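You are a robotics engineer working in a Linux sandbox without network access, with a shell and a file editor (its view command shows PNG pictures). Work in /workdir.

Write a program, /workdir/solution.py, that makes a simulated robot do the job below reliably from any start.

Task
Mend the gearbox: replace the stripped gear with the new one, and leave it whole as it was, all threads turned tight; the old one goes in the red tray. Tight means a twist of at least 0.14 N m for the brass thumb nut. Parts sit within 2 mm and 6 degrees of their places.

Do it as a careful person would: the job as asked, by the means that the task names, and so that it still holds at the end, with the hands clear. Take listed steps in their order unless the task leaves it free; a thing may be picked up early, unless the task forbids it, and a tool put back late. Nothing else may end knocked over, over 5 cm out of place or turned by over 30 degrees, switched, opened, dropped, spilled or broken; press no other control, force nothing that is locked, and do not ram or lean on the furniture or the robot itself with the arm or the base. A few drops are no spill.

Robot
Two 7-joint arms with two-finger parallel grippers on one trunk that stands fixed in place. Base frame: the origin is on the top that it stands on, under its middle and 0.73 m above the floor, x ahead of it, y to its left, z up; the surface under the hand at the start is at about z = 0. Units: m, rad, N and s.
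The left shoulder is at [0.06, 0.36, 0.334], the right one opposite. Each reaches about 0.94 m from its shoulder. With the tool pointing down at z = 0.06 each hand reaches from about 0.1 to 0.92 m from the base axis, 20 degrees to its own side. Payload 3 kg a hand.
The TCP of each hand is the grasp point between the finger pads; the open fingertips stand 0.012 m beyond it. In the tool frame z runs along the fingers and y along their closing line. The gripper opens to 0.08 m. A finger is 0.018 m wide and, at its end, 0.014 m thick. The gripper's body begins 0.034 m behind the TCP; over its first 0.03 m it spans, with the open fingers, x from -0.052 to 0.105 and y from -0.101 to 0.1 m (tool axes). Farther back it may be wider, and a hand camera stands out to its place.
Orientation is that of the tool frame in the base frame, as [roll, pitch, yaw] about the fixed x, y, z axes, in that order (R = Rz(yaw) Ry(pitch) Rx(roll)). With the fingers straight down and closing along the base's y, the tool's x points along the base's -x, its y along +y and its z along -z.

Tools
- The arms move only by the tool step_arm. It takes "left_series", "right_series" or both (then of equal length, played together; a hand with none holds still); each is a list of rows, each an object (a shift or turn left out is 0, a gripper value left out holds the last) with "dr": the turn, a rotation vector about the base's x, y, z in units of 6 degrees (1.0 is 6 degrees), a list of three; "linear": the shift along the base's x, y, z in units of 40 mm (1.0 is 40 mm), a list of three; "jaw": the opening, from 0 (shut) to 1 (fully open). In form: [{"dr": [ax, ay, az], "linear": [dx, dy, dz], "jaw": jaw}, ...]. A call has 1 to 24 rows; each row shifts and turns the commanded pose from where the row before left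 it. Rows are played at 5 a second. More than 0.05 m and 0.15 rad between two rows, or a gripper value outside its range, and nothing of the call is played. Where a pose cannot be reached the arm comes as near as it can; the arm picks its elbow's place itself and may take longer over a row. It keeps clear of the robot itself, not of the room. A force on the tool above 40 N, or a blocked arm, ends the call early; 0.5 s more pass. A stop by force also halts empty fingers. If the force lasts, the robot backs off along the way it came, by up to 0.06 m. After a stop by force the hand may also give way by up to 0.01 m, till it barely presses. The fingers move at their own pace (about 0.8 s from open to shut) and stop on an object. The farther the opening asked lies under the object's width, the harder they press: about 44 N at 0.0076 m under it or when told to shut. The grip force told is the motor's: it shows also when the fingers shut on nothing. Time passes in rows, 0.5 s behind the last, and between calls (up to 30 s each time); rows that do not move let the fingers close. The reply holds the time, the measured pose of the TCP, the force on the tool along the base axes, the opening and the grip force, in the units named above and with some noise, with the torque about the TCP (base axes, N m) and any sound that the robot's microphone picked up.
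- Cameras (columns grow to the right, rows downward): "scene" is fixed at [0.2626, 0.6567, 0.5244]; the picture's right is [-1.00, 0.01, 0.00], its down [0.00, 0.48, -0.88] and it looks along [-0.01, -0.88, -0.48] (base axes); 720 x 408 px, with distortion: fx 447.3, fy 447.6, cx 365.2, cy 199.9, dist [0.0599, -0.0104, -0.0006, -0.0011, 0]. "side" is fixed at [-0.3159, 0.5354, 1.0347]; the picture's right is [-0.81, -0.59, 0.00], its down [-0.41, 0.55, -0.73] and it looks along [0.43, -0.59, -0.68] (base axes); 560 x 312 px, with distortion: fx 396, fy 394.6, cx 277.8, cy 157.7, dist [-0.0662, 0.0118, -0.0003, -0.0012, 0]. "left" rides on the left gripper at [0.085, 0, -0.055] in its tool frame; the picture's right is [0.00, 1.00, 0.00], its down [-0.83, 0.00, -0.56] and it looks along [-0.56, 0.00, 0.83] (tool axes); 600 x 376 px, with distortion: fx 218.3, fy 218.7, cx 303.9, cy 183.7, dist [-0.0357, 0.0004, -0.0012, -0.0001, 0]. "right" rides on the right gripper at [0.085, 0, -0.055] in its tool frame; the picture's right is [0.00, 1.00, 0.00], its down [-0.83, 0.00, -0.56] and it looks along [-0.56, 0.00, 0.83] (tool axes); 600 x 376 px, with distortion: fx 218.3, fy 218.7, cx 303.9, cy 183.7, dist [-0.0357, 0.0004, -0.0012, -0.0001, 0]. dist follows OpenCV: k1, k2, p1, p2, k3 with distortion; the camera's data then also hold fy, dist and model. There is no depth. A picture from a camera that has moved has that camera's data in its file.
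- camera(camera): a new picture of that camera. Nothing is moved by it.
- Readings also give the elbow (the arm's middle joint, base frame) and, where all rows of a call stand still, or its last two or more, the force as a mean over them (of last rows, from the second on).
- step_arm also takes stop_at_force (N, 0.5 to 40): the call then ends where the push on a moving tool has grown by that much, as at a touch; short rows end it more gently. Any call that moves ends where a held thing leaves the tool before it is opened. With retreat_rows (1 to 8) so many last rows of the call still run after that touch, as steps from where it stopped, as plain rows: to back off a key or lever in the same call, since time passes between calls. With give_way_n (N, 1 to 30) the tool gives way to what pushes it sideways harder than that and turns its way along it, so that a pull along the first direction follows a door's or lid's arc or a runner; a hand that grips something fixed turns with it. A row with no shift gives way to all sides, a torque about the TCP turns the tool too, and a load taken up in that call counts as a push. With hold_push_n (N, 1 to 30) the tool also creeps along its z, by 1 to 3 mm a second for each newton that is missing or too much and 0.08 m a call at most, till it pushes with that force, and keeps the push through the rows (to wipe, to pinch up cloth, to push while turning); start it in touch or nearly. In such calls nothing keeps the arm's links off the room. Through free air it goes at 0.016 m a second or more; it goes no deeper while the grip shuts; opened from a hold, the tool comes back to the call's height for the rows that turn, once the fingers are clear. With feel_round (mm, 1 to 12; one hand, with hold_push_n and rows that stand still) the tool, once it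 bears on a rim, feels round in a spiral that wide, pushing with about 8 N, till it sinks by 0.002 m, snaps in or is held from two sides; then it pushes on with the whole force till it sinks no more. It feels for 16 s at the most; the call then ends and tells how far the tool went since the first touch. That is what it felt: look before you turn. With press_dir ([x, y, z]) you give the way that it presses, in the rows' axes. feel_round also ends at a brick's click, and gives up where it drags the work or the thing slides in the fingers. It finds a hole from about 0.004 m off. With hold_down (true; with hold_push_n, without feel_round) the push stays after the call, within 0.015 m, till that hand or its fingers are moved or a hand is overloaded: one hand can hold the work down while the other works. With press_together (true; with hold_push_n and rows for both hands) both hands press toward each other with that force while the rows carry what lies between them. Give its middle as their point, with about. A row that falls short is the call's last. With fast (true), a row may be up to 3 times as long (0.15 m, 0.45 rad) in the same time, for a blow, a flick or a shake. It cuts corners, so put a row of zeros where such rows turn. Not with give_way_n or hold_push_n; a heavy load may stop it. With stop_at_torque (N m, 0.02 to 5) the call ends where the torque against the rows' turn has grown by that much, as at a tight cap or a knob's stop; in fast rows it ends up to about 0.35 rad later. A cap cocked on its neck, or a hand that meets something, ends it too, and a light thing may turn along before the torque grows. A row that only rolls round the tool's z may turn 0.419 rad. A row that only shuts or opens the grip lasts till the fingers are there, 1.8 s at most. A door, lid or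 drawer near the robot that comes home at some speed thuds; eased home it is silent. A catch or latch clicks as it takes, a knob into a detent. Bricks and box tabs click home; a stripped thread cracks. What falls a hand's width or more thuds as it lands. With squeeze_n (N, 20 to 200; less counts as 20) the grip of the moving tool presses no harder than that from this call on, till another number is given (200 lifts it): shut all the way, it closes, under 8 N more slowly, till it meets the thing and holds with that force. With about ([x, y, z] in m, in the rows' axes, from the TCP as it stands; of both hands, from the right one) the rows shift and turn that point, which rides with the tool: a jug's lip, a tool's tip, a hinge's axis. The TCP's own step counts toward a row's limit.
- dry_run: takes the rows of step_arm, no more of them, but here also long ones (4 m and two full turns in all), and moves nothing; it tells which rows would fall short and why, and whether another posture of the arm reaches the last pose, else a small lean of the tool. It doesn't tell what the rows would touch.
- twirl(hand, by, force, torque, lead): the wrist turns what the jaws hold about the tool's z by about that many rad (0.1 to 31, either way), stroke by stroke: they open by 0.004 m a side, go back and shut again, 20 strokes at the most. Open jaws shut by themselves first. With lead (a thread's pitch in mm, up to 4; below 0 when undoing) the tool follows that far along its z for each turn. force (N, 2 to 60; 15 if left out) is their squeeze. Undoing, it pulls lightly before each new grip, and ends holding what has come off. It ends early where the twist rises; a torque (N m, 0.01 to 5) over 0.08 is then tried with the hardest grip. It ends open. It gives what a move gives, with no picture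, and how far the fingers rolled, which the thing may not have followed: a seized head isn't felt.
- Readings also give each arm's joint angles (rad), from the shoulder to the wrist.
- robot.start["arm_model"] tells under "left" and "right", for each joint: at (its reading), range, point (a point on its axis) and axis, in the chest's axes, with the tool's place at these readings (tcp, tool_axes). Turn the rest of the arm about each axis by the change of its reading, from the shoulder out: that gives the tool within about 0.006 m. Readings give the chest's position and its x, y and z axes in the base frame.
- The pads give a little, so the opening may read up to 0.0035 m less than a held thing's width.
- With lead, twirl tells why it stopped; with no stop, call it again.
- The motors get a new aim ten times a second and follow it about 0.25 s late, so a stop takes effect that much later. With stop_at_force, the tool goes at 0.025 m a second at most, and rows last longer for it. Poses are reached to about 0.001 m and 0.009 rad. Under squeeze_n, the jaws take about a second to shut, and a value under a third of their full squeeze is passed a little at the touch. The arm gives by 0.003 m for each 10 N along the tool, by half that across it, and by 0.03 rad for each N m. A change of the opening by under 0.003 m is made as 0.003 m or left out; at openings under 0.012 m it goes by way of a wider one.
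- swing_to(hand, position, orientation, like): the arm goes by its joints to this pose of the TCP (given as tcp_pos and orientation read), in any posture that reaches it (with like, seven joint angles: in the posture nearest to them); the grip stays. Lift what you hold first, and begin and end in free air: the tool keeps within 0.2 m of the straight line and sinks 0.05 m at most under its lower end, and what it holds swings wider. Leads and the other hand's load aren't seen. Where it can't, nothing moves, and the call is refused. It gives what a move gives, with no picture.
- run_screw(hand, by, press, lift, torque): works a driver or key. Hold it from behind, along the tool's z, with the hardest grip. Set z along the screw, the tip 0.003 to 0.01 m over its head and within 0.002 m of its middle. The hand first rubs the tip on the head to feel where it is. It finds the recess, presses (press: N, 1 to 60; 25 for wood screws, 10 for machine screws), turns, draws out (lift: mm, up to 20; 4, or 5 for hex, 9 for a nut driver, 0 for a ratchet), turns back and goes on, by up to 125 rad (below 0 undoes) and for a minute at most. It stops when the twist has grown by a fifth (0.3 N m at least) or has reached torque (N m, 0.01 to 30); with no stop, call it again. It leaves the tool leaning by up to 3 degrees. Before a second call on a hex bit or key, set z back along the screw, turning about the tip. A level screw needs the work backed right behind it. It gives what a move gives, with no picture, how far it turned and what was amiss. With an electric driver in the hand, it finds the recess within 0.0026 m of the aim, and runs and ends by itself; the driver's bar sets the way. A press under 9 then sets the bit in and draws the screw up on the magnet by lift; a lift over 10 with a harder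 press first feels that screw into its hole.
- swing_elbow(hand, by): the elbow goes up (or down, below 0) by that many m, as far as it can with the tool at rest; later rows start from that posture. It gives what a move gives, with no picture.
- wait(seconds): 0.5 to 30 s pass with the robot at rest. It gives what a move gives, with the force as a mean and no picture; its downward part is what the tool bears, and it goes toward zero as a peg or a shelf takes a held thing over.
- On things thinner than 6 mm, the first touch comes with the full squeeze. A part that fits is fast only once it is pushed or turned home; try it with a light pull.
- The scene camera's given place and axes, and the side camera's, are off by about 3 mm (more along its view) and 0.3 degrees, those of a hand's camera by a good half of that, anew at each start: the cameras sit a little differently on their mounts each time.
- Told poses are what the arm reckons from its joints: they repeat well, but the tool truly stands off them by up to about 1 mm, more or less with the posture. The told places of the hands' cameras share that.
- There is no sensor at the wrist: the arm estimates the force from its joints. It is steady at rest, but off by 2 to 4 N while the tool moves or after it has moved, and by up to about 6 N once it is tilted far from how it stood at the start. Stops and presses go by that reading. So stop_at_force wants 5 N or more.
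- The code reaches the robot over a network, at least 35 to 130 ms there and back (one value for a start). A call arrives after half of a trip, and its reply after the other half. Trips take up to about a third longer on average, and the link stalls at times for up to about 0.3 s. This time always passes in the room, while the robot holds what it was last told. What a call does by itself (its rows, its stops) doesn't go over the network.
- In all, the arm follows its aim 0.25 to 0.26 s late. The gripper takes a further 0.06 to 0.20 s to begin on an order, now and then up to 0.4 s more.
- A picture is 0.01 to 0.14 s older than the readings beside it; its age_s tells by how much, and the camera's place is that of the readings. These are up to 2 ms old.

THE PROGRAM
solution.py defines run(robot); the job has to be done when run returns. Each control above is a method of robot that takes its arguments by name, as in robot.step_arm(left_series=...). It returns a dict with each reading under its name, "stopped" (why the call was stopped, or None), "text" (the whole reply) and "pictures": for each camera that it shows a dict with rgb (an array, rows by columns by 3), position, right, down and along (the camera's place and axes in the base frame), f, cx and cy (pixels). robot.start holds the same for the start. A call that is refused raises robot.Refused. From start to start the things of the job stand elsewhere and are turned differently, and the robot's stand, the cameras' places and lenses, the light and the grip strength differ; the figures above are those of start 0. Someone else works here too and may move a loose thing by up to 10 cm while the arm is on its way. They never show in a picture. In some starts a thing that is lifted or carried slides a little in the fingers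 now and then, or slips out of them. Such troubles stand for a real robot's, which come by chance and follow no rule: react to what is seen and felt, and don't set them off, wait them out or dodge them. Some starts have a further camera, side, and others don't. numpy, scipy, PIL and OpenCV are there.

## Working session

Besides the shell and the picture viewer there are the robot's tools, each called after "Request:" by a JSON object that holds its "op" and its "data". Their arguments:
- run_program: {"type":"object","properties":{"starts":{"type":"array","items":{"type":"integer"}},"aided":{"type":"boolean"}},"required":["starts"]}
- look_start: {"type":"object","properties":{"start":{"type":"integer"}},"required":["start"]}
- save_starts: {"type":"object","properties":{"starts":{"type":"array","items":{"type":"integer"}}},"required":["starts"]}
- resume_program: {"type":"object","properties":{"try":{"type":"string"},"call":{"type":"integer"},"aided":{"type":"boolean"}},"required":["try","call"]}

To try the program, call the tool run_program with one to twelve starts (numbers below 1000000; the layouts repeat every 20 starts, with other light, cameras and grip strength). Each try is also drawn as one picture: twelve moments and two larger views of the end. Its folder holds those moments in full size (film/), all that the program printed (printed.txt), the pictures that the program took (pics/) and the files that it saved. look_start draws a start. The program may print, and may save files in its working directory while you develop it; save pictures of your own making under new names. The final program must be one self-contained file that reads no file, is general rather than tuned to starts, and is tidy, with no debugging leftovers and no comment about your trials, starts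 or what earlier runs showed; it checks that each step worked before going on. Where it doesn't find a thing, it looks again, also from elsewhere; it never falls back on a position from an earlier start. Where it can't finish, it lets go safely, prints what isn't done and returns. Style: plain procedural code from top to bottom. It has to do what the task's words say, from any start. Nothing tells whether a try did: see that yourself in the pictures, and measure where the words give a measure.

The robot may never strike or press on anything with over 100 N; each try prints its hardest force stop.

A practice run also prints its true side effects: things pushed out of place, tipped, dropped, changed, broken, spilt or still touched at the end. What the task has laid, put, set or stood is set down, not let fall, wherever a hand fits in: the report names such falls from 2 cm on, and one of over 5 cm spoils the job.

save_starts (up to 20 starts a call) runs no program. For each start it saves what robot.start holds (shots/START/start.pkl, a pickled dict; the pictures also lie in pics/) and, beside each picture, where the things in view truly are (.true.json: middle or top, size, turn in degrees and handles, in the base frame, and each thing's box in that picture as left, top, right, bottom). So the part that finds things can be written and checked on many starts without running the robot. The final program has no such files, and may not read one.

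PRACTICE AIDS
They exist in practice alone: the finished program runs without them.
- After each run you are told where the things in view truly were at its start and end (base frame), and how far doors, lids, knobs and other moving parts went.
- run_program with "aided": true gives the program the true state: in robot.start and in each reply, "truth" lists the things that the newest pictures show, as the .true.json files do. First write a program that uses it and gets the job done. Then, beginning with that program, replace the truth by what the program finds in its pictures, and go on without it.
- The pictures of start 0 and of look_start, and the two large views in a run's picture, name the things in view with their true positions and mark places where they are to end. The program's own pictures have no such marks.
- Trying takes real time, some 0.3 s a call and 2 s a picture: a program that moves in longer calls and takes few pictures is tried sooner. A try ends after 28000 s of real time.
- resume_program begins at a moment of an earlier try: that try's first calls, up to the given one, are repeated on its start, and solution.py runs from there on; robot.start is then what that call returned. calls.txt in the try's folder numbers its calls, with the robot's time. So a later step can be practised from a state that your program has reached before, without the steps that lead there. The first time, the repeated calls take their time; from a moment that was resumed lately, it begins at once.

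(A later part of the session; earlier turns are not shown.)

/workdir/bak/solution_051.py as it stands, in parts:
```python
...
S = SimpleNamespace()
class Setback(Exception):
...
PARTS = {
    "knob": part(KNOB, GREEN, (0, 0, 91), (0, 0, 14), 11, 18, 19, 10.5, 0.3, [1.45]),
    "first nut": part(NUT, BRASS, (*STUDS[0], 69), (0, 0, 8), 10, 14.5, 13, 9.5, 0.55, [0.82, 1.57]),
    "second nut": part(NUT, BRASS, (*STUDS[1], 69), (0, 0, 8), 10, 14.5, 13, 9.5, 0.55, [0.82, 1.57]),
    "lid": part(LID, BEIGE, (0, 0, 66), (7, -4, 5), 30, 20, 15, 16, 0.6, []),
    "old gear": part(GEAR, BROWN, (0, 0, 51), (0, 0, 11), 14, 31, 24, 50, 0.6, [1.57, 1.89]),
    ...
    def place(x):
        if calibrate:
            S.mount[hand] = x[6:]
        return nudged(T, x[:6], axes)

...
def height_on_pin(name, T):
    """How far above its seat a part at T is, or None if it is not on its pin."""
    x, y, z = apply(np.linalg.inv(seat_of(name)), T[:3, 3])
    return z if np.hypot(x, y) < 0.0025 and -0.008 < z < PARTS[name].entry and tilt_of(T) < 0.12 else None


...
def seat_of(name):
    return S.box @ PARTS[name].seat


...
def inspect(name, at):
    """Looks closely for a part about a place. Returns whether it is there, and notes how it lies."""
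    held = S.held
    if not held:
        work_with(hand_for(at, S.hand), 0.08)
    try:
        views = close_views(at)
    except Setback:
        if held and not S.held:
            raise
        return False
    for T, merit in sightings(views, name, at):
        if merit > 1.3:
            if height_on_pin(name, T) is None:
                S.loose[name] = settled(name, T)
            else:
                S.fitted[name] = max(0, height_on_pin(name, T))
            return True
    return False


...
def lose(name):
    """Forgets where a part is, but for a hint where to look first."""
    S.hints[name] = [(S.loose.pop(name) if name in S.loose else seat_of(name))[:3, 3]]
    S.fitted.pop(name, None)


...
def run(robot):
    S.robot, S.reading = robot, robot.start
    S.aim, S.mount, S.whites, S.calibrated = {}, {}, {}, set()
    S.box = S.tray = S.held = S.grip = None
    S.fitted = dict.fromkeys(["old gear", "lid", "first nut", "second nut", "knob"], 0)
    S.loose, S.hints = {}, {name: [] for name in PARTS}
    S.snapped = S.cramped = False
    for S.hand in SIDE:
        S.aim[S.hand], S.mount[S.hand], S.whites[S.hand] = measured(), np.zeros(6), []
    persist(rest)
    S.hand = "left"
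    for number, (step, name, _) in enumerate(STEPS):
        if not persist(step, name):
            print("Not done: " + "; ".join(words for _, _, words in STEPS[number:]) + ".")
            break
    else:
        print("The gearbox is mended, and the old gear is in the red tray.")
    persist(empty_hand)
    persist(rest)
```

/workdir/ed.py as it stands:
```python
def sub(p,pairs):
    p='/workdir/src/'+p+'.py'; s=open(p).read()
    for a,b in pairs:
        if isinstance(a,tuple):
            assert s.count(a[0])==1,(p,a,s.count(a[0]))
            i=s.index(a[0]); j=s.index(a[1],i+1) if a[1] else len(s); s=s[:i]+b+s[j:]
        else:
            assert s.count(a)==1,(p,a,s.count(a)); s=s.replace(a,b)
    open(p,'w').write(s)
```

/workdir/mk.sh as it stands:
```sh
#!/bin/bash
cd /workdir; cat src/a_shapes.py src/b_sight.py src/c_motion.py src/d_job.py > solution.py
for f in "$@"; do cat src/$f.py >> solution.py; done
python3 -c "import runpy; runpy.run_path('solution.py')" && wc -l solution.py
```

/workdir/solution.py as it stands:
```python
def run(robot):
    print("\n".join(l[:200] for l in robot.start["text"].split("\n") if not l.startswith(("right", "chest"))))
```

Request:
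{"op": "resume_program", "data": {"try": "051_start511", "call": 73}}

```text
start 511: the program ran to its end; ended at 159 s after 0 calls; force stops 1, the hardest at 40 N; side effects: none; picture: runs/058_start511/film.png
truly, at the start (base frame, m): gear middle [0.324, -0.302, 0.025], turned -53.0 degrees; gearbox lid middle [0.263, -0.064, 0.076], turned -90.0 degrees; brass thumb nut middle [0.309, -0.041, 0.076], turned -90.0 degrees; brass thumb nut middle [0.217, -0.093, 0.076], turned -90.0 degrees; swing knob middle [0.253, -0.053, 0.104], turned -90.0 degrees; scrap top [0.263, 0.202, 0.013], turned -90.0 degrees; gearbox leaflet middle [0.488, -0.069, 0.133], turned -90.0 degrees; yellow t-shirt middle [0.479, -0.453, 0.035], its own corners (two of the hem, then the upper outer ends) [[0.56, -0.458, 0.002], [0.484, -0.476, 0.001], [0.463, -0.355, 0.001], [0.54, -0.526, 0.003]], the middle of its top edge [0.387, -0.4, 0.002], 17% lying open; blue shorts middle [0.502, 0.333, 0.033], its own corners (two of the hem, then the upper outer ends) [[0.554, 0.324, 0.001], [0.549, 0.441, 0.001], [0.441, 0.455, 0.003], [0.414, 0.306, 0.003]], the middle of its top edge [0.486, 0.411, 0.001], 18% lying open; motor on its stand middle [0.26, 0.001, 0.061], turned -90.0 degrees; red tray middle [0.263, 0.202, 0.02], turned -90.0 degrees; repair board middle [0.263, -0.058, 0.005], turned -90.0 degrees
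truly, at the end (base frame, m): gear middle [0.324, -0.302, 0.025], turned -53.0 degrees; gearbox lid middle [0.263, -0.064, 0.077], turned -90.0 degrees; brass thumb nut middle [0.309, -0.041, 0.08], turned -171.0 degrees; brass thumb nut middle [0.217, -0.093, 0.076], turned -90.0 degrees; swing knob middle [0.337, -0.233, 0.022], turned -29.0 degrees; scrap top [0.263, 0.202, 0.013], turned -90.0 degrees; motor on its stand middle [0.261, 0.001, 0.061], turned -90.0 degrees; repair board middle [0.263, -0.058, 0.005], turned -90.0 degrees; gearbox leaflet middle [0.488, -0.069, 0.133], turned -90.0 degrees; red tray middle [0.263, 0.202, 0.02], turned -90.0 degrees; blue shorts middle [0.502, 0.333, 0.033], its own corners (two of the hem, then the upper outer ends) [[0.554, 0.324, 0.001], [0.549, 0.441, 0.001], [0.441, 0.455, 0.003], [0.414, 0.306, 0.003]], the middle of its top edge [0.486, 0.411, 0.001], 18% lying open; yellow t-shirt middle [0.479, -0.453, 0.035], its own corners (two of the hem, then the upper outer ends) [[0.56, -0.458, 0.002], [0.484, -0.476, 0.001], [0.463, -0.355, 0.001], [0.54, -0.526, 0.003]], the middle of its top edge [0.387, -0.4, 0.002], 17% lying open
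time_s: 159.4
left_tcp_pos: [0.3091, -0.0406, 0.0883]
left_orientation: [-3.137, -0.005, -1.026]
left_contact_force: [1.1, 0.6, -0.8]
left_moment: [-0.05, 0.12, -0.14]
left_gripper_width: 0.0306
left_finger_force: 0.1
left_joint angles: [0.483, 0.297, 0.48, 2.482, -0.356, 0.412, -2.896]
left_elbow: [0.186, 0.2509, 0.6148]
left joints allow a turn about the tool's z of: [1.222, -5.934]
head pan, tilt: [-0.04, 1.031]
stops so far: 1, the hardest at 40 N
```

Request:
{"op": "resume_program", "data": {"try": "051_start511", "call": 56}}

```text
start 511: the program ran to its end; ended at 120 s after 0 calls; force stops 1, the hardest at 40 N; side effects: gb nut0 is still touched; picture: runs/059_start511/film.png
truly, at the start (base frame, m): gear middle [0.324, -0.302, 0.025], turned -53.0 degrees; gearbox lid middle [0.263, -0.064, 0.076], turned -90.0 degrees; brass thumb nut middle [0.309, -0.041, 0.076], turned -90.0 degrees; brass thumb nut middle [0.217, -0.093, 0.076], turned -90.0 degrees; swing knob middle [0.253, -0.053, 0.104], turned -90.0 degrees; scrap top [0.263, 0.202, 0.013], turned -90.0 degrees; gearbox leaflet middle [0.488, -0.069, 0.133], turned -90.0 degrees; yellow t-shirt middle [0.479, -0.453, 0.035], its own corners (two of the hem, then the upper outer ends) [[0.56, -0.458, 0.002], [0.484, -0.476, 0.001], [0.463, -0.355, 0.001], [0.54, -0.526, 0.003]], the middle of its top edge [0.387, -0.4, 0.002], 17% lying open; blue shorts middle [0.502, 0.333, 0.033], its own corners (two of the hem, then the upper outer ends) [[0.554, 0.324, 0.001], [0.549, 0.441, 0.001], [0.441, 0.455, 0.003], [0.414, 0.306, 0.003]], the middle of its top edge [0.486, 0.411, 0.001], 18% lying open; motor on its stand middle [0.26, 0.001, 0.061], turned -90.0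 degrees; red tray middle [0.263, 0.202, 0.02], turned -90.0 degrees; repair board middle [0.263, -0.058, 0.005], turned -90.0 degrees
truly, at the end (base frame, m): gear middle [0.324, -0.302, 0.025], turned -53.0 degrees; gearbox lid middle [0.263, -0.064, 0.076], turned -90.0 degrees; brass thumb nut middle [0.309, -0.041, 0.076], turned -90.0 degrees; brass thumb nut middle [0.217, -0.093, 0.076], turned -90.0 degrees; swing knob middle [0.337, -0.233, 0.022], turned -29.0 degrees; scrap top [0.263, 0.202, 0.013], turned -90.0 degrees; motor on its stand middle [0.26, 0.001, 0.061], turned -90.0 degrees; repair board middle [0.263, -0.058, 0.005], turned -90.0 degrees; gearbox leaflet middle [0.488, -0.069, 0.133], turned -90.0 degrees; red tray middle [0.263, 0.202, 0.02], turned -90.0 degrees; blue shorts middle [0.502, 0.333, 0.033], its own corners (two of the hem, then the upper outer ends) [[0.554, 0.324, 0.001], [0.549, 0.441, 0.001], [0.441, 0.455, 0.003], [0.414, 0.306, 0.003]], the middle of its top edge [0.486, 0.411, 0.001], 18% lying open; yellow t-shirt middle [0.479, -0.453, 0.035], its own corners (two of the hem, then the upper outer ends) [[0.56, -0.458, 0.002], [0.484, -0.476, 0.001], [0.463, -0.355, 0.001], [0.54, -0.526, 0.003]], the middle of its top edge [0.387, -0.4, 0.002], 17% lying open
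time_s: 120.0
left_tcp_pos: [0.3094, -0.0408, 0.0858]
left_orientation: [-3.138, -0.003, -1.018]
left_contact_force: [3.3, 0.6, 0.8]
left_mean force: [1.71, 1.04, 1.41]
left_moment: [-0.22, 0.06, -0.16]
left_gripper_width: 0.0202
left_finger_force: 42.5
left_joint angles: [0.452, 0.312, 0.506, 2.477, -0.387, 0.415, -2.864]
left_elbow: [0.192, 0.252, 0.6132]
left joints allow a turn about the tool's z of: [1.222, -5.934]
head pan, tilt: [-0.04, 1.031]
stops so far: 1, the hardest at 40 N
```

Request:
{"op": "resume_program", "data": {"try": "051_start511", "call": 43}}

```text
start 511: the program ran to its end; ended at 99 s after 0 calls; force stops 0; side effects: gb knob is still touched; picture: runs/060_start511/film.png
truly, at the start (base frame, m): gear middle [0.324, -0.302, 0.025], turned -53.0 degrees; gearbox lid middle [0.263, -0.064, 0.076], turned -90.0 degrees; brass thumb nut middle [0.309, -0.041, 0.076], turned -90.0 degrees; brass thumb nut middle [0.217, -0.093, 0.076], turned -90.0 degrees; swing knob middle [0.253, -0.053, 0.104], turned -90.0 degrees; scrap top [0.263, 0.202, 0.013], turned -90.0 degrees; gearbox leaflet middle [0.488, -0.069, 0.133], turned -90.0 degrees; yellow t-shirt middle [0.479, -0.453, 0.035], its own corners (two of the hem, then the upper outer ends) [[0.56, -0.458, 0.002], [0.484, -0.476, 0.001], [0.463, -0.355, 0.001], [0.54, -0.526, 0.003]], the middle of its top edge [0.387, -0.4, 0.002], 17% lying open; blue shorts middle [0.502, 0.333, 0.033], its own corners (two of the hem, then the upper outer ends) [[0.554, 0.324, 0.001], [0.549, 0.441, 0.001], [0.441, 0.455, 0.003], [0.414, 0.306, 0.003]], the middle of its top edge [0.486, 0.411, 0.001], 18% lying open; motor on its stand middle [0.26, 0.001, 0.061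], turned -90.0 degrees; red tray middle [0.263, 0.202, 0.02], turned -90.0 degrees; repair board middle [0.263, -0.058, 0.005], turned -90.0 degrees
truly, at the end (base frame, m): gear middle [0.324, -0.302, 0.025], turned -53.0 degrees; gearbox lid middle [0.263, -0.064, 0.076], turned -90.0 degrees; brass thumb nut middle [0.309, -0.041, 0.076], turned -90.0 degrees; brass thumb nut middle [0.217, -0.093, 0.076], turned -90.0 degrees; swing knob middle [0.337, -0.233, 0.057], turned -29.0 degrees; scrap top [0.263, 0.202, 0.013], turned -90.0 degrees; repair board middle [0.263, -0.058, 0.005], turned -90.0 degrees; gearbox leaflet middle [0.488, -0.069, 0.133], turned -90.0 degrees; motor on its stand middle [0.26, 0.001, 0.061], turned -90.0 degrees; yellow t-shirt middle [0.479, -0.453, 0.035], its own corners (two of the hem, then the upper outer ends) [[0.56, -0.458, 0.002], [0.484, -0.476, 0.001], [0.463, -0.355, 0.001], [0.54, -0.526, 0.003]], the middle of its top edge [0.387, -0.4, 0.002], 17% lying open; red tray middle [0.263, 0.202, 0.02], turned -90.0 degrees
time_s: 99.1
left_tcp_pos: [0.3381, -0.2332, 0.0635]
left_orientation: [-3.138, -0.002, -3.116]
left_contact_force: [0.6, 0.4, 0.2]
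left_moment: [-0.12, 0.12, -0.05]
left_gripper_width: 0.0196
left_finger_force: 43.5
left_joint angles: [1.178, 0.698, -0.049, 1.784, 0.056, 0.658, 1.122]
left_elbow: [0.166, 0.1159, 0.5228]
left joints allow a turn about the tool's z of: [5.411, -1.396]
head pan, tilt: [-0.04, 1.031]
```

Request:
{"op": "resume_program", "data": {"try": "051_start511", "call": 44}}

```text
start 511: the program ran to its end; ended at 102 s after 0 calls; force stops 1, the hardest at 40 N; side effects: gb knob is still touched; picture: runs/061_start511/film.png
truly, at the start (base frame, m): gear middle [0.324, -0.302, 0.025], turned -53.0 degrees; gearbox lid middle [0.263, -0.064, 0.076], turned -90.0 degrees; brass thumb nut middle [0.309, -0.041, 0.076], turned -90.0 degrees; brass thumb nut middle [0.217, -0.093, 0.076], turned -90.0 degrees; swing knob middle [0.253, -0.053, 0.104], turned -90.0 degrees; scrap top [0.263, 0.202, 0.013], turned -90.0 degrees; gearbox leaflet middle [0.488, -0.069, 0.133], turned -90.0 degrees; yellow t-shirt middle [0.479, -0.453, 0.035], its own corners (two of the hem, then the upper outer ends) [[0.56, -0.458, 0.002], [0.484, -0.476, 0.001], [0.463, -0.355, 0.001], [0.54, -0.526, 0.003]], the middle of its top edge [0.387, -0.4, 0.002], 17% lying open; blue shorts middle [0.502, 0.333, 0.033], its own corners (two of the hem, then the upper outer ends) [[0.554, 0.324, 0.001], [0.549, 0.441, 0.001], [0.441, 0.455, 0.003], [0.414, 0.306, 0.003]], the middle of its top edge [0.486, 0.411, 0.001], 18% lying open; motor on its stand middle [0.26, 0.001, 0.061], turned -90.0 degrees; red tray middle [0.263, 0.202, 0.02], turned -90.0 degrees; repair board middle [0.263, -0.058, 0.005], turned -90.0 degrees
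truly, at the end (base frame, m): gear middle [0.324, -0.302, 0.025], turned -53.0 degrees; gearbox lid middle [0.263, -0.064, 0.076], turned -90.0 degrees; brass thumb nut middle [0.309, -0.041, 0.076], turned -90.0 degrees; brass thumb nut middle [0.217, -0.093, 0.076], turned -90.0 degrees; swing knob middle [0.337, -0.233, 0.022], turned -29.0 degrees; scrap top [0.263, 0.202, 0.013], turned -90.0 degrees; repair board middle [0.263, -0.058, 0.005], turned -90.0 degrees; gearbox leaflet middle [0.488, -0.069, 0.133], turned -90.0 degrees; motor on its stand middle [0.26, 0.001, 0.061], turned -90.0 degrees; yellow t-shirt middle [0.479, -0.453, 0.035], its own corners (two of the hem, then the upper outer ends) [[0.56, -0.458, 0.002], [0.484, -0.476, 0.001], [0.463, -0.355, 0.001], [0.54, -0.526, 0.003]], the middle of its top edge [0.387, -0.4, 0.002], 17% lying open; red tray middle [0.263, 0.202, 0.02], turned -90.0 degrees
time_s: 102.4
left_tcp_pos: [0.3379, -0.2334, 0.0279]
left_orientation: [-3.14, -0.002, -3.116]
left_contact_force: [1.7, -0.7, 0.1]
left_moment: [0.1, 0.19, -0.16]
left_gripper_width: 0.0196
left_finger_force: 43.5
left_joint angles: [1.175, 0.773, -0.044, 1.759, 0.058, 0.607, 1.122]
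left_elbow: [0.171, 0.1029, 0.5018]
left joints allow a turn about the tool's z of: [5.411, -1.396]
head pan, tilt: [-0.04, 1.031]
stops so far: 1, the hardest at 40 N
stopped in row 14 (left hand): the force on the tool passed its limit at 40 N (the readings are from after the stop); the commanded pose is now the measured one
```

```bash
cd /workdir && ./mk.sh && cmp solution.py bak/solution_051.py && cp -r src bak/src_051 && python - <<'E'
exec(open('/workdir/ed.py').read())
import re
for f in ('a_shapes','b_sight','c_motion','d_job'):
    s=open(f'/workdir/src/{f}.py').read()
    print(f,[k for k in ('def lose(','def inspect(','def run(') if k in s])
E
```

```text
1712 solution.py
a_shapes []
b_sight []
c_motion []
d_job ['def lose(', 'def inspect(', 'def run(']
```

```bash
cd /workdir && python - <<'E'
exec(open('/workdir/ed.py').read())
sub('d_job',[
('''    """Forgets where a part is, but for a hint where to look first."""
    S.hints[name] = [(S.loose.pop(name) if name in S.loose else seat_of(name))[:3, 3]]
''','''    """Forgets where a part is, but for a hint where to look first and for how it was turned."""
    T = S.loose.pop(name) if name in S.loose else seat_of(name)
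    S.hints[name], S.headings[name] = [T[:3, 3]], heading(T[:3, :3])
'''),
('''    """Looks closely for a part about a place. Returns whether it is there, and notes how it lies."""
''','''    """Looks closely for a part about a place. Returns whether it is there, and notes how it lies.

    The knob looks the same from all sides, so it is taken to be turned as it last was.
    """
'''),
('''        if merit > 1.3:
            if height_on_pin(name, T) is None:
''','''        if merit > 1.3:
            if name == "knob":
                T = T @ frame(rotation=turn((S.headings[name] - heading(T[:3, :3])) * UP))
            if height_on_pin(name, T) is None:
'''),
('''    S.loose, S.hints = {}, {name: [] for name in PARTS}
''','''    S.loose, S.hints, S.headings = {}, {name: [] for name in PARTS}, dict.fromkeys(PARTS, 0.0)
'''),
])
E
./mk.sh && diff bak/solution_051.py solution.py; awk 'length>110' solution.py; python - <<'E'
import runpy, numpy as np
g=runpy.run_path('/workdir/solution.py')
turn,frame,heading,UP=g['turn'],g['frame'],g['heading'],g['UP']
for R in (turn([0.02,0.01,0.7]),turn([0,1.45,0]),turn(2*UP)@turn([0,1.45,0]),turn([np.pi,0,0])):
    T=frame([.3,.1,.009],R); T2=T@frame(rotation=turn((-1.2-heading(R))*UP))
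    print(round(heading(T2[:3,:3]),3), np.allclose(T[:3,2:],T2[:3,2:]))
E
cp solution.py bak/solution_062.py; cp -r src bak/src_062
```

```text
1718 solution.py
1017c1017,1020
<     """Looks closely for a part about a place. Returns whether it is there, and notes how it lies."""
---
>     """Looks closely for a part about a place. Returns whether it is there, and notes how it lies.
> 
>     The knob looks the same from all sides, so it is taken to be turned as it last was.
>     """
1028a1032,1033
>             if name == "knob":
>                 T = T @ frame(rotation=turn((S.headings[name] - heading(T[:3, :3])) * UP))
1063,1064c1068,1070
<     """Forgets where a part is, but for a hint where to look first."""
<     S.hints[name] = [(S.loose.pop(name) if name in S.loose else seat_of(name))[:3, 3]]
---
>     """Forgets where a part is, but for a hint where to look first and for how it was turned."""
>     T = S.loose.pop(name) if name in S.loose else seat_of(name)
>     S.hints[name], S.headings[name] = [T[:3, 3]], heading(T[:3, :3])
1699c1705
<     S.loose, S.hints = {}, {name: [] for name in PARTS}
---
>     S.loose, S.hints, S.headings = {}, {name: [] for name in PARTS}, dict.fromkeys(PARTS, 0.0)
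-1.2 True
-1.2 True
-1.2 True
-1.2 True
```

Request:
{"op": "run_program", "data": {"starts": [600,601,602,603,604,605,606,607,608,612,618,619]}}

```text
start 600: the program ran to its end; ended at 2098 s after 1332 calls; force stops 0; side effects: none; picture: runs/062_start600/film.png
truly, at the start (base frame, m): gear middle [0.239, -0.315, 0.025], turned 171.0 degrees; gearbox lid middle [0.263, -0.114, 0.076], turned -90.0 degrees; brass thumb nut middle [0.309, -0.091, 0.076], turned -90.0 degrees; brass thumb nut middle [0.217, -0.143, 0.076], turned -90.0 degrees; swing knob middle [0.253, -0.103, 0.104], turned -90.0 degrees; scrap top [0.263, 0.152, 0.013], turned -90.0 degrees; gearbox leaflet middle [0.476, -0.083, 0.133], turned -90.0 degrees; blue shorts middle [0.502, 0.283, 0.033], its own corners (two of the hem, then the upper outer ends) [[0.554, 0.274, 0.001], [0.549, 0.391, 0.001], [0.441, 0.406, 0.003], [0.414, 0.256, 0.003]], the middle of its top edge [0.485, 0.361, 0.001], 18% lying open; yellow t-shirt middle [0.479, -0.503, 0.035], its own corners (two of the hem, then the upper outer ends) [[0.56, -0.507, 0.002], [0.484, -0.526, 0.001], [0.463, -0.405, 0.001], [0.54, -0.576, 0.003]], the middle of its top edge [0.388, -0.45, 0.002], 17% lying open; motor on its stand middle [0.26, -0.049, 0.061], turned -90.0 degrees; red tray middle [0.263, 0.152, 0.02], turned -90.0 degrees
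truly, at the end (base frame, m): gear middle [0.337, -0.418, 0.025], turned -101.0 degrees; gearbox lid middle [0.275, -0.297, 0.02], turned -146.0 degrees; brass thumb nut middle [0.293, -0.374, 0.016], turned 114.0 degrees; brass thumb nut middle [0.262, -0.209, 0.016], turned -100.0 degrees; swing knob middle [0.338, -0.223, 0.022], turned -44.0 degrees; stripped gear middle [0.265, 0.15, 0.029], turned 39.0 degrees; scrap top [0.263, 0.152, 0.013], turned -90.0 degrees
Setback: neither hand can get at the new gear.
Setback: the arm cannot follow.
Setback: the new gear could not be taken squarely.
Setback: the new gear could not be taken squarely.
Setback: the new gear could not be taken squarely.
Setback: the new gear could not be taken squarely.
Setback: the new gear could not be taken squarely.
Setback: the new gear could not be taken squarely.
Not done: put the new gear in; put the lid on; tighten the first nut; tighten the second nut; press the knob on.

start 601: the program ran to its end; ended at 810 s after 544 calls; force stops 0; side effects: none; picture: runs/062_start601/film.png
truly, at the start (base frame, m): gear middle [0.152, -0.224, 0.016], turned 31.0 degrees; gearbox lid middle [0.263, -0.064, 0.076], turned -90.0 degrees; brass thumb nut middle [0.309, -0.041, 0.076], turned -90.0 degrees; brass thumb nut middle [0.217, -0.093, 0.076], turned -90.0 degrees; swing knob middle [0.253, -0.053, 0.104], turned -90.0 degrees; scrap top [0.263, 0.202, 0.013], turned -90.0 degrees; yellow t-shirt middle [0.479, -0.453, 0.035], its own corners (two of the hem, then the upper outer ends) [[0.56, -0.458, 0.002], [0.484, -0.476, 0.001], [0.463, -0.355, 0.001], [0.54, -0.526, 0.003]], the middle of its top edge [0.387, -0.4, 0.002], 17% lying open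; gearbox leaflet middle [0.501, -0.07, 0.133], turned -97.0 degrees; motor on its stand middle [0.26, 0.001, 0.061], turned -90.0 degrees; blue shorts middle [0.502, 0.333, 0.033], its own corners (two of the hem, then the upper outer ends) [[0.554, 0.324, 0.001], [0.549, 0.441, 0.001], [0.441, 0.455, 0.003], [0.414, 0.306, 0.003]], the middle of its top edge [0.486, 0.411, 0.001], 18% lying open; red tray middle [0.263, 0.202, 0.02], turned -90.0 degrees
truly, at the end (base frame, m): gear middle [0.255, -0.053, 0.067], turned 120.0 degrees; gearbox lid middle [0.265, -0.064, 0.076], turned -90.0 degrees; brass thumb nut middle [0.31, -0.041, 0.076], turned 170.0 degrees; brass thumb nut middle [0.218, -0.093, 0.076], turned -117.0 degrees; swing knob middle [0.254, -0.053, 0.104], turned -90.0 degrees; stripped gear middle [0.262, 0.203, 0.029], turned 36.0 degrees; scrap top [0.264, 0.202, 0.013], turned -90.0 degrees
The gearbox is mended, and the old gear is in the red tray.

start 602: the program ran to its end; ended at 858 s after 576 calls; force stops 0; side effects: none; picture: runs/062_start602/film.png
truly, at the start (base frame, m): gear middle [0.225, -0.21, 0.025], turned 159.0 degrees; gearbox lid middle [0.263, -0.114, 0.076], turned -90.0 degrees; brass thumb nut middle [0.309, -0.091, 0.076], turned -90.0 degrees; brass thumb nut middle [0.217, -0.143, 0.076], turned -90.0 degrees; swing knob middle [0.253, -0.103, 0.104], turned -90.0 degrees; scrap top [0.263, 0.152, 0.013], turned -90.0 degrees; gearbox leaflet middle [0.521, -0.081, 0.133], turned -89.0 degrees; yellow t-shirt middle [0.479, -0.503, 0.035], its own corners (two of the hem, then the upper outer ends) [[0.56, -0.507, 0.002], [0.484, -0.526, 0.001], [0.463, -0.405, 0.001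], [0.54, -0.576, 0.003]], the middle of its top edge [0.388, -0.45, 0.002], 17% lying open; motor on its stand middle [0.26, -0.049, 0.061], turned -90.0 degrees; blue shorts middle [0.502, 0.283, 0.033], its own corners (two of the hem, then the upper outer ends) [[0.554, 0.274, 0.001], [0.549, 0.391, 0.001], [0.441, 0.406, 0.003], [0.414, 0.256, 0.003]], the middle of its top edge [0.485, 0.361, 0.001], 18% lying open; red tray middle [0.263, 0.152, 0.02], turned -90.0 degrees; repair board middle [0.263, -0.108, 0.005], turned -90.0 degrees
truly, at the end (base frame, m): gear middle [0.253, -0.103, 0.067], turned 143.0 degrees; gearbox lid middle [0.263, -0.114, 0.076], turned -90.0 degrees; brass thumb nut middle [0.309, -0.091, 0.076], turned 177.0 degrees; brass thumb nut middle [0.216, -0.142, 0.076], turned 154.0 degrees; swing knob middle [0.253, -0.103, 0.104], turned -90.0 degrees; stripped gear middle [0.264, 0.149, 0.029], turned 34.0 degrees; scrap top [0.263, 0.152, 0.013], turned -90.0 degrees
Setback: the first nut slipped out of the fingers.
Setback: the second nut slipped out of the fingers.
The gearbox is mended, and the old gear is in the red tray.

start 603: the program ran to its end; ended at 879 s after 551 calls; force stops 0; side effects: none; picture: runs/062_start603/film.png
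truly, at the start (base frame, m): gear middle [0.261, -0.196, 0.025], turned 121.0 degrees; gearbox lid middle [0.263, -0.064, 0.076], turned -90.0 degrees; brass thumb nut middle [0.309, -0.041, 0.076], turned -90.0 degrees; brass thumb nut middle [0.217, -0.093, 0.076], turned -90.0 degrees; swing knob middle [0.253, -0.053, 0.104], turned -90.0 degrees; scrap top [0.263, 0.202, 0.013], turned -90.0 degrees; gearbox leaflet middle [0.518, -0.013, 0.133], turned -88.0 degrees; yellow t-shirt middle [0.479, -0.453, 0.035], its own corners (two of the hem, then the upper outer ends) [[0.56, -0.458, 0.002], [0.484, -0.476, 0.001], [0.463, -0.355, 0.001], [0.54, -0.526, 0.003]], the middle of its top edge [0.387, -0.4, 0.002], 17% lying open; blue shorts middle [0.502, 0.333, 0.033], its own corners (two of the hem, then the upper outer ends) [[0.554, 0.324, 0.001], [0.549, 0.441, 0.001], [0.441, 0.455, 0.003], [0.414, 0.306, 0.003]], the middle of its top edge [0.486, 0.411, 0.001], 18% lying open; motor on its stand middle [0.26, 0.001, 0.061], turned -90.0 degrees; red tray middle [0.263, 0.202, 0.02], turned -90.0 degrees
truly, at the end (base frame, m): gear middle [0.255, -0.054, 0.067], turned -175.0 degrees; gearbox lid middle [0.265, -0.066, 0.076], turned -90.0 degrees; brass thumb nut middle [0.311, -0.042, 0.076], turned -98.0 degrees; brass thumb nut middle [0.219, -0.095, 0.076], turned 69.0 degrees; swing knob middle [0.255, -0.055, 0.104], turned -89.0 degrees; stripped gear middle [0.264, 0.195, 0.029], turned 39.0 degrees; scrap top [0.264, 0.201, 0.013], turned -90.0 degrees
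Setback: the lid slipped out of the fingers.
Setback: the first nut does not go on its pin.
The gearbox is mended, and the old gear is in the red tray.

start 604: the program ran to its end; ended at 781 s after 515 calls; force stops 1, the hardest at 40 N; side effects: none; picture: runs/062_start604/film.png
truly, at the start (base frame, m): gear middle [0.198, -0.236, 0.025], turned 136.0 degrees; gearbox lid middle [0.263, -0.064, 0.076], turned -90.0 degrees; brass thumb nut middle [0.309, -0.041, 0.076], turned -90.0 degrees; brass thumb nut middle [0.217, -0.093, 0.076], turned -90.0 degrees; swing knob middle [0.253, -0.053, 0.104], turned -90.0 degrees; scrap top [0.263, 0.202, 0.013], turned -90.0 degrees; gearbox leaflet middle [0.509, -0.065, 0.133], turned -93.0 degrees; blue shorts middle [0.502, 0.333, 0.033], its own corners (two of the hem, then the upper outer ends) [[0.554, 0.324, 0.001], [0.549, 0.441, 0.001], [0.441, 0.455, 0.003], [0.414, 0.306, 0.003]], the middle of its top edge [0.486, 0.411, 0.001], 18% lying open; yellow t-shirt middle [0.479, -0.453, 0.035], its own corners (two of the hem, then the upper outer ends) [[0.56, -0.458, 0.002], [0.484, -0.476, 0.001], [0.463, -0.355, 0.001], [0.54, -0.526, 0.003]], the middle of its top edge [0.387, -0.4, 0.002], 17% lying open; motor on its stand middle [0.26, 0.001, 0.061], turned -90.0 degrees; red tray middle [0.263, 0.202, 0.02], turned -90.0 degrees; repair board middle [0.263, -0.058, 0.005], turned -90.0 degrees
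truly, at the end (base frame, m): gear middle [0.254, -0.055, 0.067], turned -162.0 degrees; gearbox lid middle [0.263, -0.066, 0.076], turned -90.0 degrees; brass thumb nut middle [0.31, -0.042, 0.076], turned -101.0 degrees; brass thumb nut middle [0.218, -0.095, 0.076], turned 65.0 degrees; swing knob middle [0.254, -0.055, 0.104], turned -91.0 degrees; stripped gear middle [0.264, 0.198, 0.029], turned 32.0 degrees; scrap top [0.263, 0.201, 0.013], turned -90.0 degrees
The gearbox is mended, and the old gear is in the red tray.

start 605: the program ran to its end; ended at 1149 s after 750 calls; force stops 0; side effects: none; picture: runs/062_start605/film.png
truly, at the start (base frame, m): gear middle [0.247, -0.29, 0.025], turned -7.0 degrees; gearbox lid middle [0.263, -0.064, 0.076], turned -90.0 degrees; brass thumb nut middle [0.309, -0.041, 0.076], turned -90.0 degrees; brass thumb nut middle [0.217, -0.093, 0.076], turned -90.0 degrees; swing knob middle [0.253, -0.053, 0.104], turned -90.0 degrees; scrap top [0.263, 0.202, 0.013], turned -90.0 degrees; yellow t-shirt middle [0.479, -0.453, 0.035], its own corners (two of the hem, then the upper outer ends) [[0.56, -0.457, 0.002], [0.484, -0.476, 0.001], [0.463, -0.355, 0.001], [0.54, -0.526, 0.003]], the middle of its top edge [0.388, -0.4, 0.002], 17% lying open; gearbox leaflet middle [0.479, -0.12, 0.133], turned -89.0 degrees; blue shorts middle [0.502, 0.333, 0.033], its own corners (two of the hem, then the upper outer ends) [[0.554, 0.324, 0.001], [0.549, 0.441, 0.001], [0.441, 0.456, 0.003], [0.414, 0.306, 0.003]], the middle of its top edge [0.485, 0.411, 0.001], 18% lying open; motor on its stand middle [0.26, 0.001, 0.061], turned -90.0 degrees; red tray middle [0.263, 0.202, 0.02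], turned -90.0 degrees
truly, at the end (base frame, m): gear middle [0.25, -0.052, 0.067], turned 52.0 degrees; gearbox lid middle [0.259, -0.063, 0.076], turned -91.0 degrees; brass thumb nut middle [0.306, -0.041, 0.076], turned 158.0 degrees; brass thumb nut middle [0.213, -0.091, 0.076], turned 153.0 degrees; swing knob middle [0.25, -0.052, 0.104], turned -91.0 degrees; stripped gear middle [0.262, 0.201, 0.029], turned 36.0 degrees; scrap top [0.262, 0.202, 0.013], turned -90.0 degrees
Setback: the first nut slipped out of the fingers.
Setback: the first nut slipped out of the fingers.
Setback: the first nut slipped out of the fingers.
The gearbox is mended, and the old gear is in the red tray.

start 606: the program ran to its end; ended at 771 s after 511 calls; force stops 0; side effects: none; picture: runs/062_start606/film.png
truly, at the start (base frame, m): gear middle [0.298, -0.208, 0.025], turned -139.0 degrees; gearbox lid middle [0.263, 0.036, 0.076], turned -90.0 degrees; brass thumb nut middle [0.309, 0.059, 0.076], turned -90.0 degrees; brass thumb nut middle [0.217, 0.007, 0.076], turned -90.0 degrees; swing knob middle [0.253, 0.047, 0.104], turned -90.0 degrees; scrap top [0.263, 0.302, 0.013], turned -90.0 degrees; blue shorts middle [0.502, 0.433, 0.033], its own corners (two of the hem, then the upper outer ends) [[0.554, 0.424, 0.001], [0.549, 0.541, 0.001], [0.441, 0.555, 0.003], [0.414, 0.406, 0.003]], the middle of its top edge [0.486, 0.511, 0.001], 18% lying open; gearbox leaflet middle [0.517, 0.083, 0.133], turned -93.0 degrees; red tray middle [0.263, 0.302, 0.02], turned -90.0 degrees; motor on its stand middle [0.26, 0.101, 0.061], turned -90.0 degrees; yellow t-shirt middle [0.479, -0.353, 0.035], its own corners (two of the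 hem, then the upper outer ends) [[0.56, -0.358, 0.002], [0.484, -0.376, 0.001], [0.463, -0.255, 0.001], [0.54, -0.426, 0.003]], the middle of its top edge [0.387, -0.3, 0.002], 17% lying open; repair board middle [0.263, 0.042, 0.005], turned -90.0 degrees
truly, at the end (base frame, m): gear middle [0.253, 0.047, 0.067], turned -79.0 degrees; gearbox lid middle [0.263, 0.036, 0.076], turned -90.0 degrees; brass thumb nut middle [0.31, 0.059, 0.076], turned -179.0 degrees; brass thumb nut middle [0.218, 0.007, 0.076], turned 150.0 degrees; swing knob middle [0.254, 0.047, 0.104], turned -90.0 degrees; stripped gear middle [0.262, 0.309, 0.029], turned -76.0 degrees; scrap top [0.263, 0.302, 0.013], turned -90.0 degrees
The gearbox is mended, and the old gear is in the red tray.

start 607: the program ran to its end; ended at 1077 s after 683 calls; force stops 0; side effects: none; picture: runs/062_start607/film.png
truly, at the start (base frame, m): gear middle [0.323, -0.2, 0.025], turned 137.0 degrees; gearbox lid middle [0.263, -0.064, 0.076], turned -90.0 degrees; brass thumb nut middle [0.309, -0.041, 0.076], turned -90.0 degrees; brass thumb nut middle [0.217, -0.093, 0.076], turned -90.0 degrees; swing knob middle [0.253, -0.053, 0.104], turned -90.0 degrees; scrap top [0.263, 0.202, 0.013], turned -90.0 degrees; gearbox leaflet middle [0.484, -0.09, 0.133], turned -89.0 degrees; yellow t-shirt middle [0.479, -0.453, 0.035], its own corners (two of the hem, then the upper outer ends) [[0.56, -0.457, 0.002], [0.484, -0.476, 0.001], [0.463, -0.355, 0.001], [0.54, -0.526, 0.003]], the middle of its top edge [0.388, -0.4, 0.002], 17% lying open; motor on its stand middle [0.26, 0.001, 0.061], turned -90.0 degrees; blue shorts middle [0.502, 0.333, 0.033], its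 own corners (two of the hem, then the upper outer ends) [[0.554, 0.324, 0.001], [0.549, 0.441, 0.001], [0.441, 0.456, 0.003], [0.414, 0.306, 0.003]], the middle of its top edge [0.485, 0.411, 0.001], 18% lying open; red tray middle [0.263, 0.202, 0.02], turned -90.0 degrees
truly, at the end (base frame, m): gear middle [0.25, -0.052, 0.067], turned 97.0 degrees; gearbox lid middle [0.261, -0.063, 0.076], turned -91.0 degrees; brass thumb nut middle [0.307, -0.04, 0.076], turned 125.0 degrees; brass thumb nut middle [0.214, -0.091, 0.076], turned 158.0 degrees; swing knob middle [0.25, -0.052, 0.104], turned -111.0 degrees; scrap top [0.262, 0.202, 0.013], turned -90.0 degrees
Setback: the knob is not where it was seen.
Setback: the knob could not be taken squarely.
The gearbox is mended, and the old gear is in the red tray.

start 608: the program ran to its end; ended at 837 s after 516 calls; force stops 0; side effects: none; picture: runs/062_start608/film.png
truly, at the start (base frame, m): gear middle [0.311, -0.269, 0.025], turned -21.0 degrees; gearbox lid middle [0.263, -0.064, 0.076], turned -90.0 degrees; brass thumb nut middle [0.309, -0.041, 0.076], turned -90.0 degrees; brass thumb nut middle [0.217, -0.093, 0.076], turned -90.0 degrees; swing knob middle [0.253, -0.053, 0.104], turned -90.0 degrees; scrap top [0.263, 0.202, 0.013], turned -90.0 degrees; gearbox leaflet middle [0.502, -0.026, 0.133], turned -93.0 degrees; yellow t-shirt middle [0.479, -0.453, 0.035], its own corners (two of the hem, then the upper outer ends) [[0.56, -0.458, 0.002], [0.484, -0.476, 0.001], [0.463, -0.355, 0.001], [0.54, -0.526, 0.003]], the middle of its top edge [0.387, -0.4, 0.002], 17% lying open; blue shorts middle [0.502, 0.333, 0.033], its own corners (two of the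 hem, then the upper outer ends) [[0.554, 0.324, 0.001], [0.549, 0.441, 0.001], [0.441, 0.455, 0.003], [0.414, 0.306, 0.003]], the middle of its top edge [0.486, 0.411, 0.001], 18% lying open; motor on its stand middle [0.26, 0.001, 0.061], turned -90.0 degrees
truly, at the end (base frame, m): gear middle [0.253, -0.052, 0.067], turned -46.0 degrees; gearbox lid middle [0.263, -0.063, 0.076], turned -91.0 degrees; brass thumb nut middle [0.309, -0.04, 0.076], turned 164.0 degrees; brass thumb nut middle [0.217, -0.091, 0.076], turned 173.0 degrees; swing knob middle [0.253, -0.052, 0.104], turned -91.0 degrees; stripped gear middle [0.261, 0.196, 0.029], turned 32.0 degrees; scrap top [0.263, 0.203, 0.013], turned -90.0 degrees
Setback: the lid is not where it was seen.
The gearbox is mended, and the old gear is in the red tray.

start 612: the program ran to its end; ended at 719 s after 325 calls; force stops 0; side effects: none; picture: runs/062_start612/film.png
truly, at the start (base frame, m): gear middle [0.26, -0.207, 0.025], turned -97.0 degrees; gearbox lid middle [0.263, 0.036, 0.076], turned -90.0 degrees; brass thumb nut middle [0.309, 0.059, 0.076], turned -90.0 degrees; brass thumb nut middle [0.217, 0.007, 0.076], turned -90.0 degrees; swing knob middle [0.253, 0.047, 0.104], turned -90.0 degrees; scrap top [0.263, 0.302, 0.013], turned -90.0 degrees; blue shorts middle [0.502, 0.433, 0.033], its own corners (two of the hem, then the upper outer ends) [[0.554, 0.424, 0.001], [0.549, 0.541, 0.001], [0.441, 0.555, 0.003], [0.414, 0.406, 0.003]], the middle of its top edge [0.486, 0.511, 0.001], 18% lying open; gearbox leaflet middle [0.509, 0.014, 0.133], turned -95.0 degrees; red tray middle [0.263, 0.302, 0.02], turned -90.0 degrees; motor on its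 stand middle [0.26, 0.101, 0.061], turned -90.0 degrees; yellow t-shirt middle [0.479, -0.353, 0.035], its own corners (two of the hem, then the upper outer ends) [[0.56, -0.358, 0.002], [0.484, -0.376, 0.001], [0.463, -0.255, 0.001], [0.54, -0.426, 0.003]], the middle of its top edge [0.387, -0.3, 0.002], 17% lying open
truly, at the end (base frame, m): gear middle [0.26, -0.207, 0.025], turned -97.0 degrees; gearbox lid middle [0.263, 0.036, 0.077], turned -90.0 degrees; brass thumb nut middle [0.305, 0.069, 0.024], turned -7.0 degrees; brass thumb nut middle [0.217, 0.007, 0.076], turned -90.0 degrees; swing knob middle [0.338, -0.088, 0.022], turned -38.0 degrees; scrap top [0.263, 0.302, 0.013], turned -90.0 degrees
Setback: the first nut slipped out of the fingers.
Setback: the first nut slipped out of the fingers.
Setback: neither hand can get at the first nut.
Setback: neither hand can get at the first nut.
Setback: neither hand can get at the first nut.
Setback: neither hand can get at the first nut.
Setback: neither hand can get at the first nut.
Setback: neither hand can get at the first nut.
Not done: undo the first nut; undo the second nut; lift the lid off; put the old gear in the red tray; put the new gear in; put the lid on; tighten the first nut; tighten the second nut; press the knob on.

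start 618: the program ran to its end; ended at 781 s after 493 calls; force stops 0; side effects: none; picture: runs/062_start618/film.png
truly, at the start (base frame, m): gear middle [0.335, -0.161, 0.025], turned 75.0 degrees; gearbox lid middle [0.263, -0.064, 0.076], turned -90.0 degrees; brass thumb nut middle [0.309, -0.041, 0.076], turned -90.0 degrees; brass thumb nut middle [0.217, -0.093, 0.076], turned -90.0 degrees; swing knob middle [0.253, -0.053, 0.104], turned -90.0 degrees; scrap top [0.263, 0.202, 0.013], turned -90.0 degrees; gearbox leaflet middle [0.496, -0.082, 0.133], turned -85.0 degrees; yellow t-shirt middle [0.479, -0.453, 0.035], its own corners (two of the hem, then the upper outer ends) [[0.56, -0.458, 0.002], [0.484, -0.476, 0.001], [0.463, -0.355, 0.001], [0.54, -0.526, 0.003]], the middle of its top edge [0.387, -0.4, 0.002], 17% lying open; blue shorts middle [0.502, 0.333, 0.033], its own corners (two of the hem, then the upper outer ends) [[0.554, 0.324, 0.001], [0.549, 0.441, 0.001], [0.441, 0.455, 0.003], [0.414, 0.306, 0.003]], the middle of its top edge [0.486, 0.411, 0.001], 18% lying open; motor on its stand middle [0.26, 0.001, 0.061], turned -90.0 degrees; red tray middle [0.263, 0.202, 0.02], turned -90.0 degrees; repair board middle [0.263, -0.058, 0.005], turned -90.0 degrees
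truly, at the end (base frame, m): gear middle [0.252, -0.055, 0.067], turned 33.0 degrees; gearbox lid middle [0.263, -0.066, 0.076], turned -90.0 degrees; brass thumb nut middle [0.308, -0.043, 0.076], turned -96.0 degrees; brass thumb nut middle [0.216, -0.095, 0.076], turned 68.0 degrees; swing knob middle [0.252, -0.055, 0.104], turned -89.0 degrees; stripped gear middle [0.262, 0.198, 0.029], turned 38.0 degrees; scrap top [0.263, 0.201, 0.013], turned -90.0 degrees
The gearbox is mended, and the old gear is in the red tray.

start 619: the program ran to its end; ended at 774 s after 516 calls; force stops 0; side effects: none; picture: runs/062_start619/film.png
truly, at the start (base frame, m): gear middle [0.24, -0.204, 0.025], turned -109.0 degrees; gearbox lid middle [0.263, -0.064, 0.076], turned -90.0 degrees; brass thumb nut middle [0.309, -0.041, 0.076], turned -90.0 degrees; brass thumb nut middle [0.217, -0.093, 0.076], turned -90.0 degrees; swing knob middle [0.253, -0.053, 0.104], turned -90.0 degrees; scrap top [0.263, 0.202, 0.013], turned -90.0 degrees; gearbox leaflet middle [0.516, -0.056, 0.133], turned -89.0 degrees; yellow t-shirt middle [0.479, -0.453, 0.035], its own corners (two of the hem, then the upper outer ends) [[0.56, -0.458, 0.002], [0.484, -0.476, 0.001], [0.463, -0.355, 0.001], [0.54, -0.526, 0.003]], the middle of its top edge [0.387, -0.4, 0.002], 17% lying open; motor on its stand middle [0.26, 0.001, 0.061], turned -90.0 degrees; blue shorts middle [0.502, 0.333, 0.033], its own corners (two of the hem, then the upper outer ends) [[0.554, 0.324, 0.001], [0.549, 0.441, 0.001], [0.441, 0.455, 0.003], [0.414, 0.306, 0.003]], the middle of its top edge [0.486, 0.411, 0.001], 18% lying open; red tray middle [0.263, 0.202, 0.02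], turned -90.0 degrees
truly, at the end (base frame, m): gear middle [0.254, -0.052, 0.067], turned -51.0 degrees; gearbox lid middle [0.264, -0.063, 0.076], turned -91.0 degrees; brass thumb nut middle [0.31, -0.04, 0.076], turned -100.0 degrees; brass thumb nut middle [0.218, -0.092, 0.076], turned -113.0 degrees; swing knob middle [0.254, -0.052, 0.104], turned -82.0 degrees; stripped gear middle [0.262, 0.201, 0.029], turned 41.0 degrees; scrap top [0.264, 0.202, 0.013], turned -90.0 degrees
The gearbox is mended, and the old gear is in the red tray.
```

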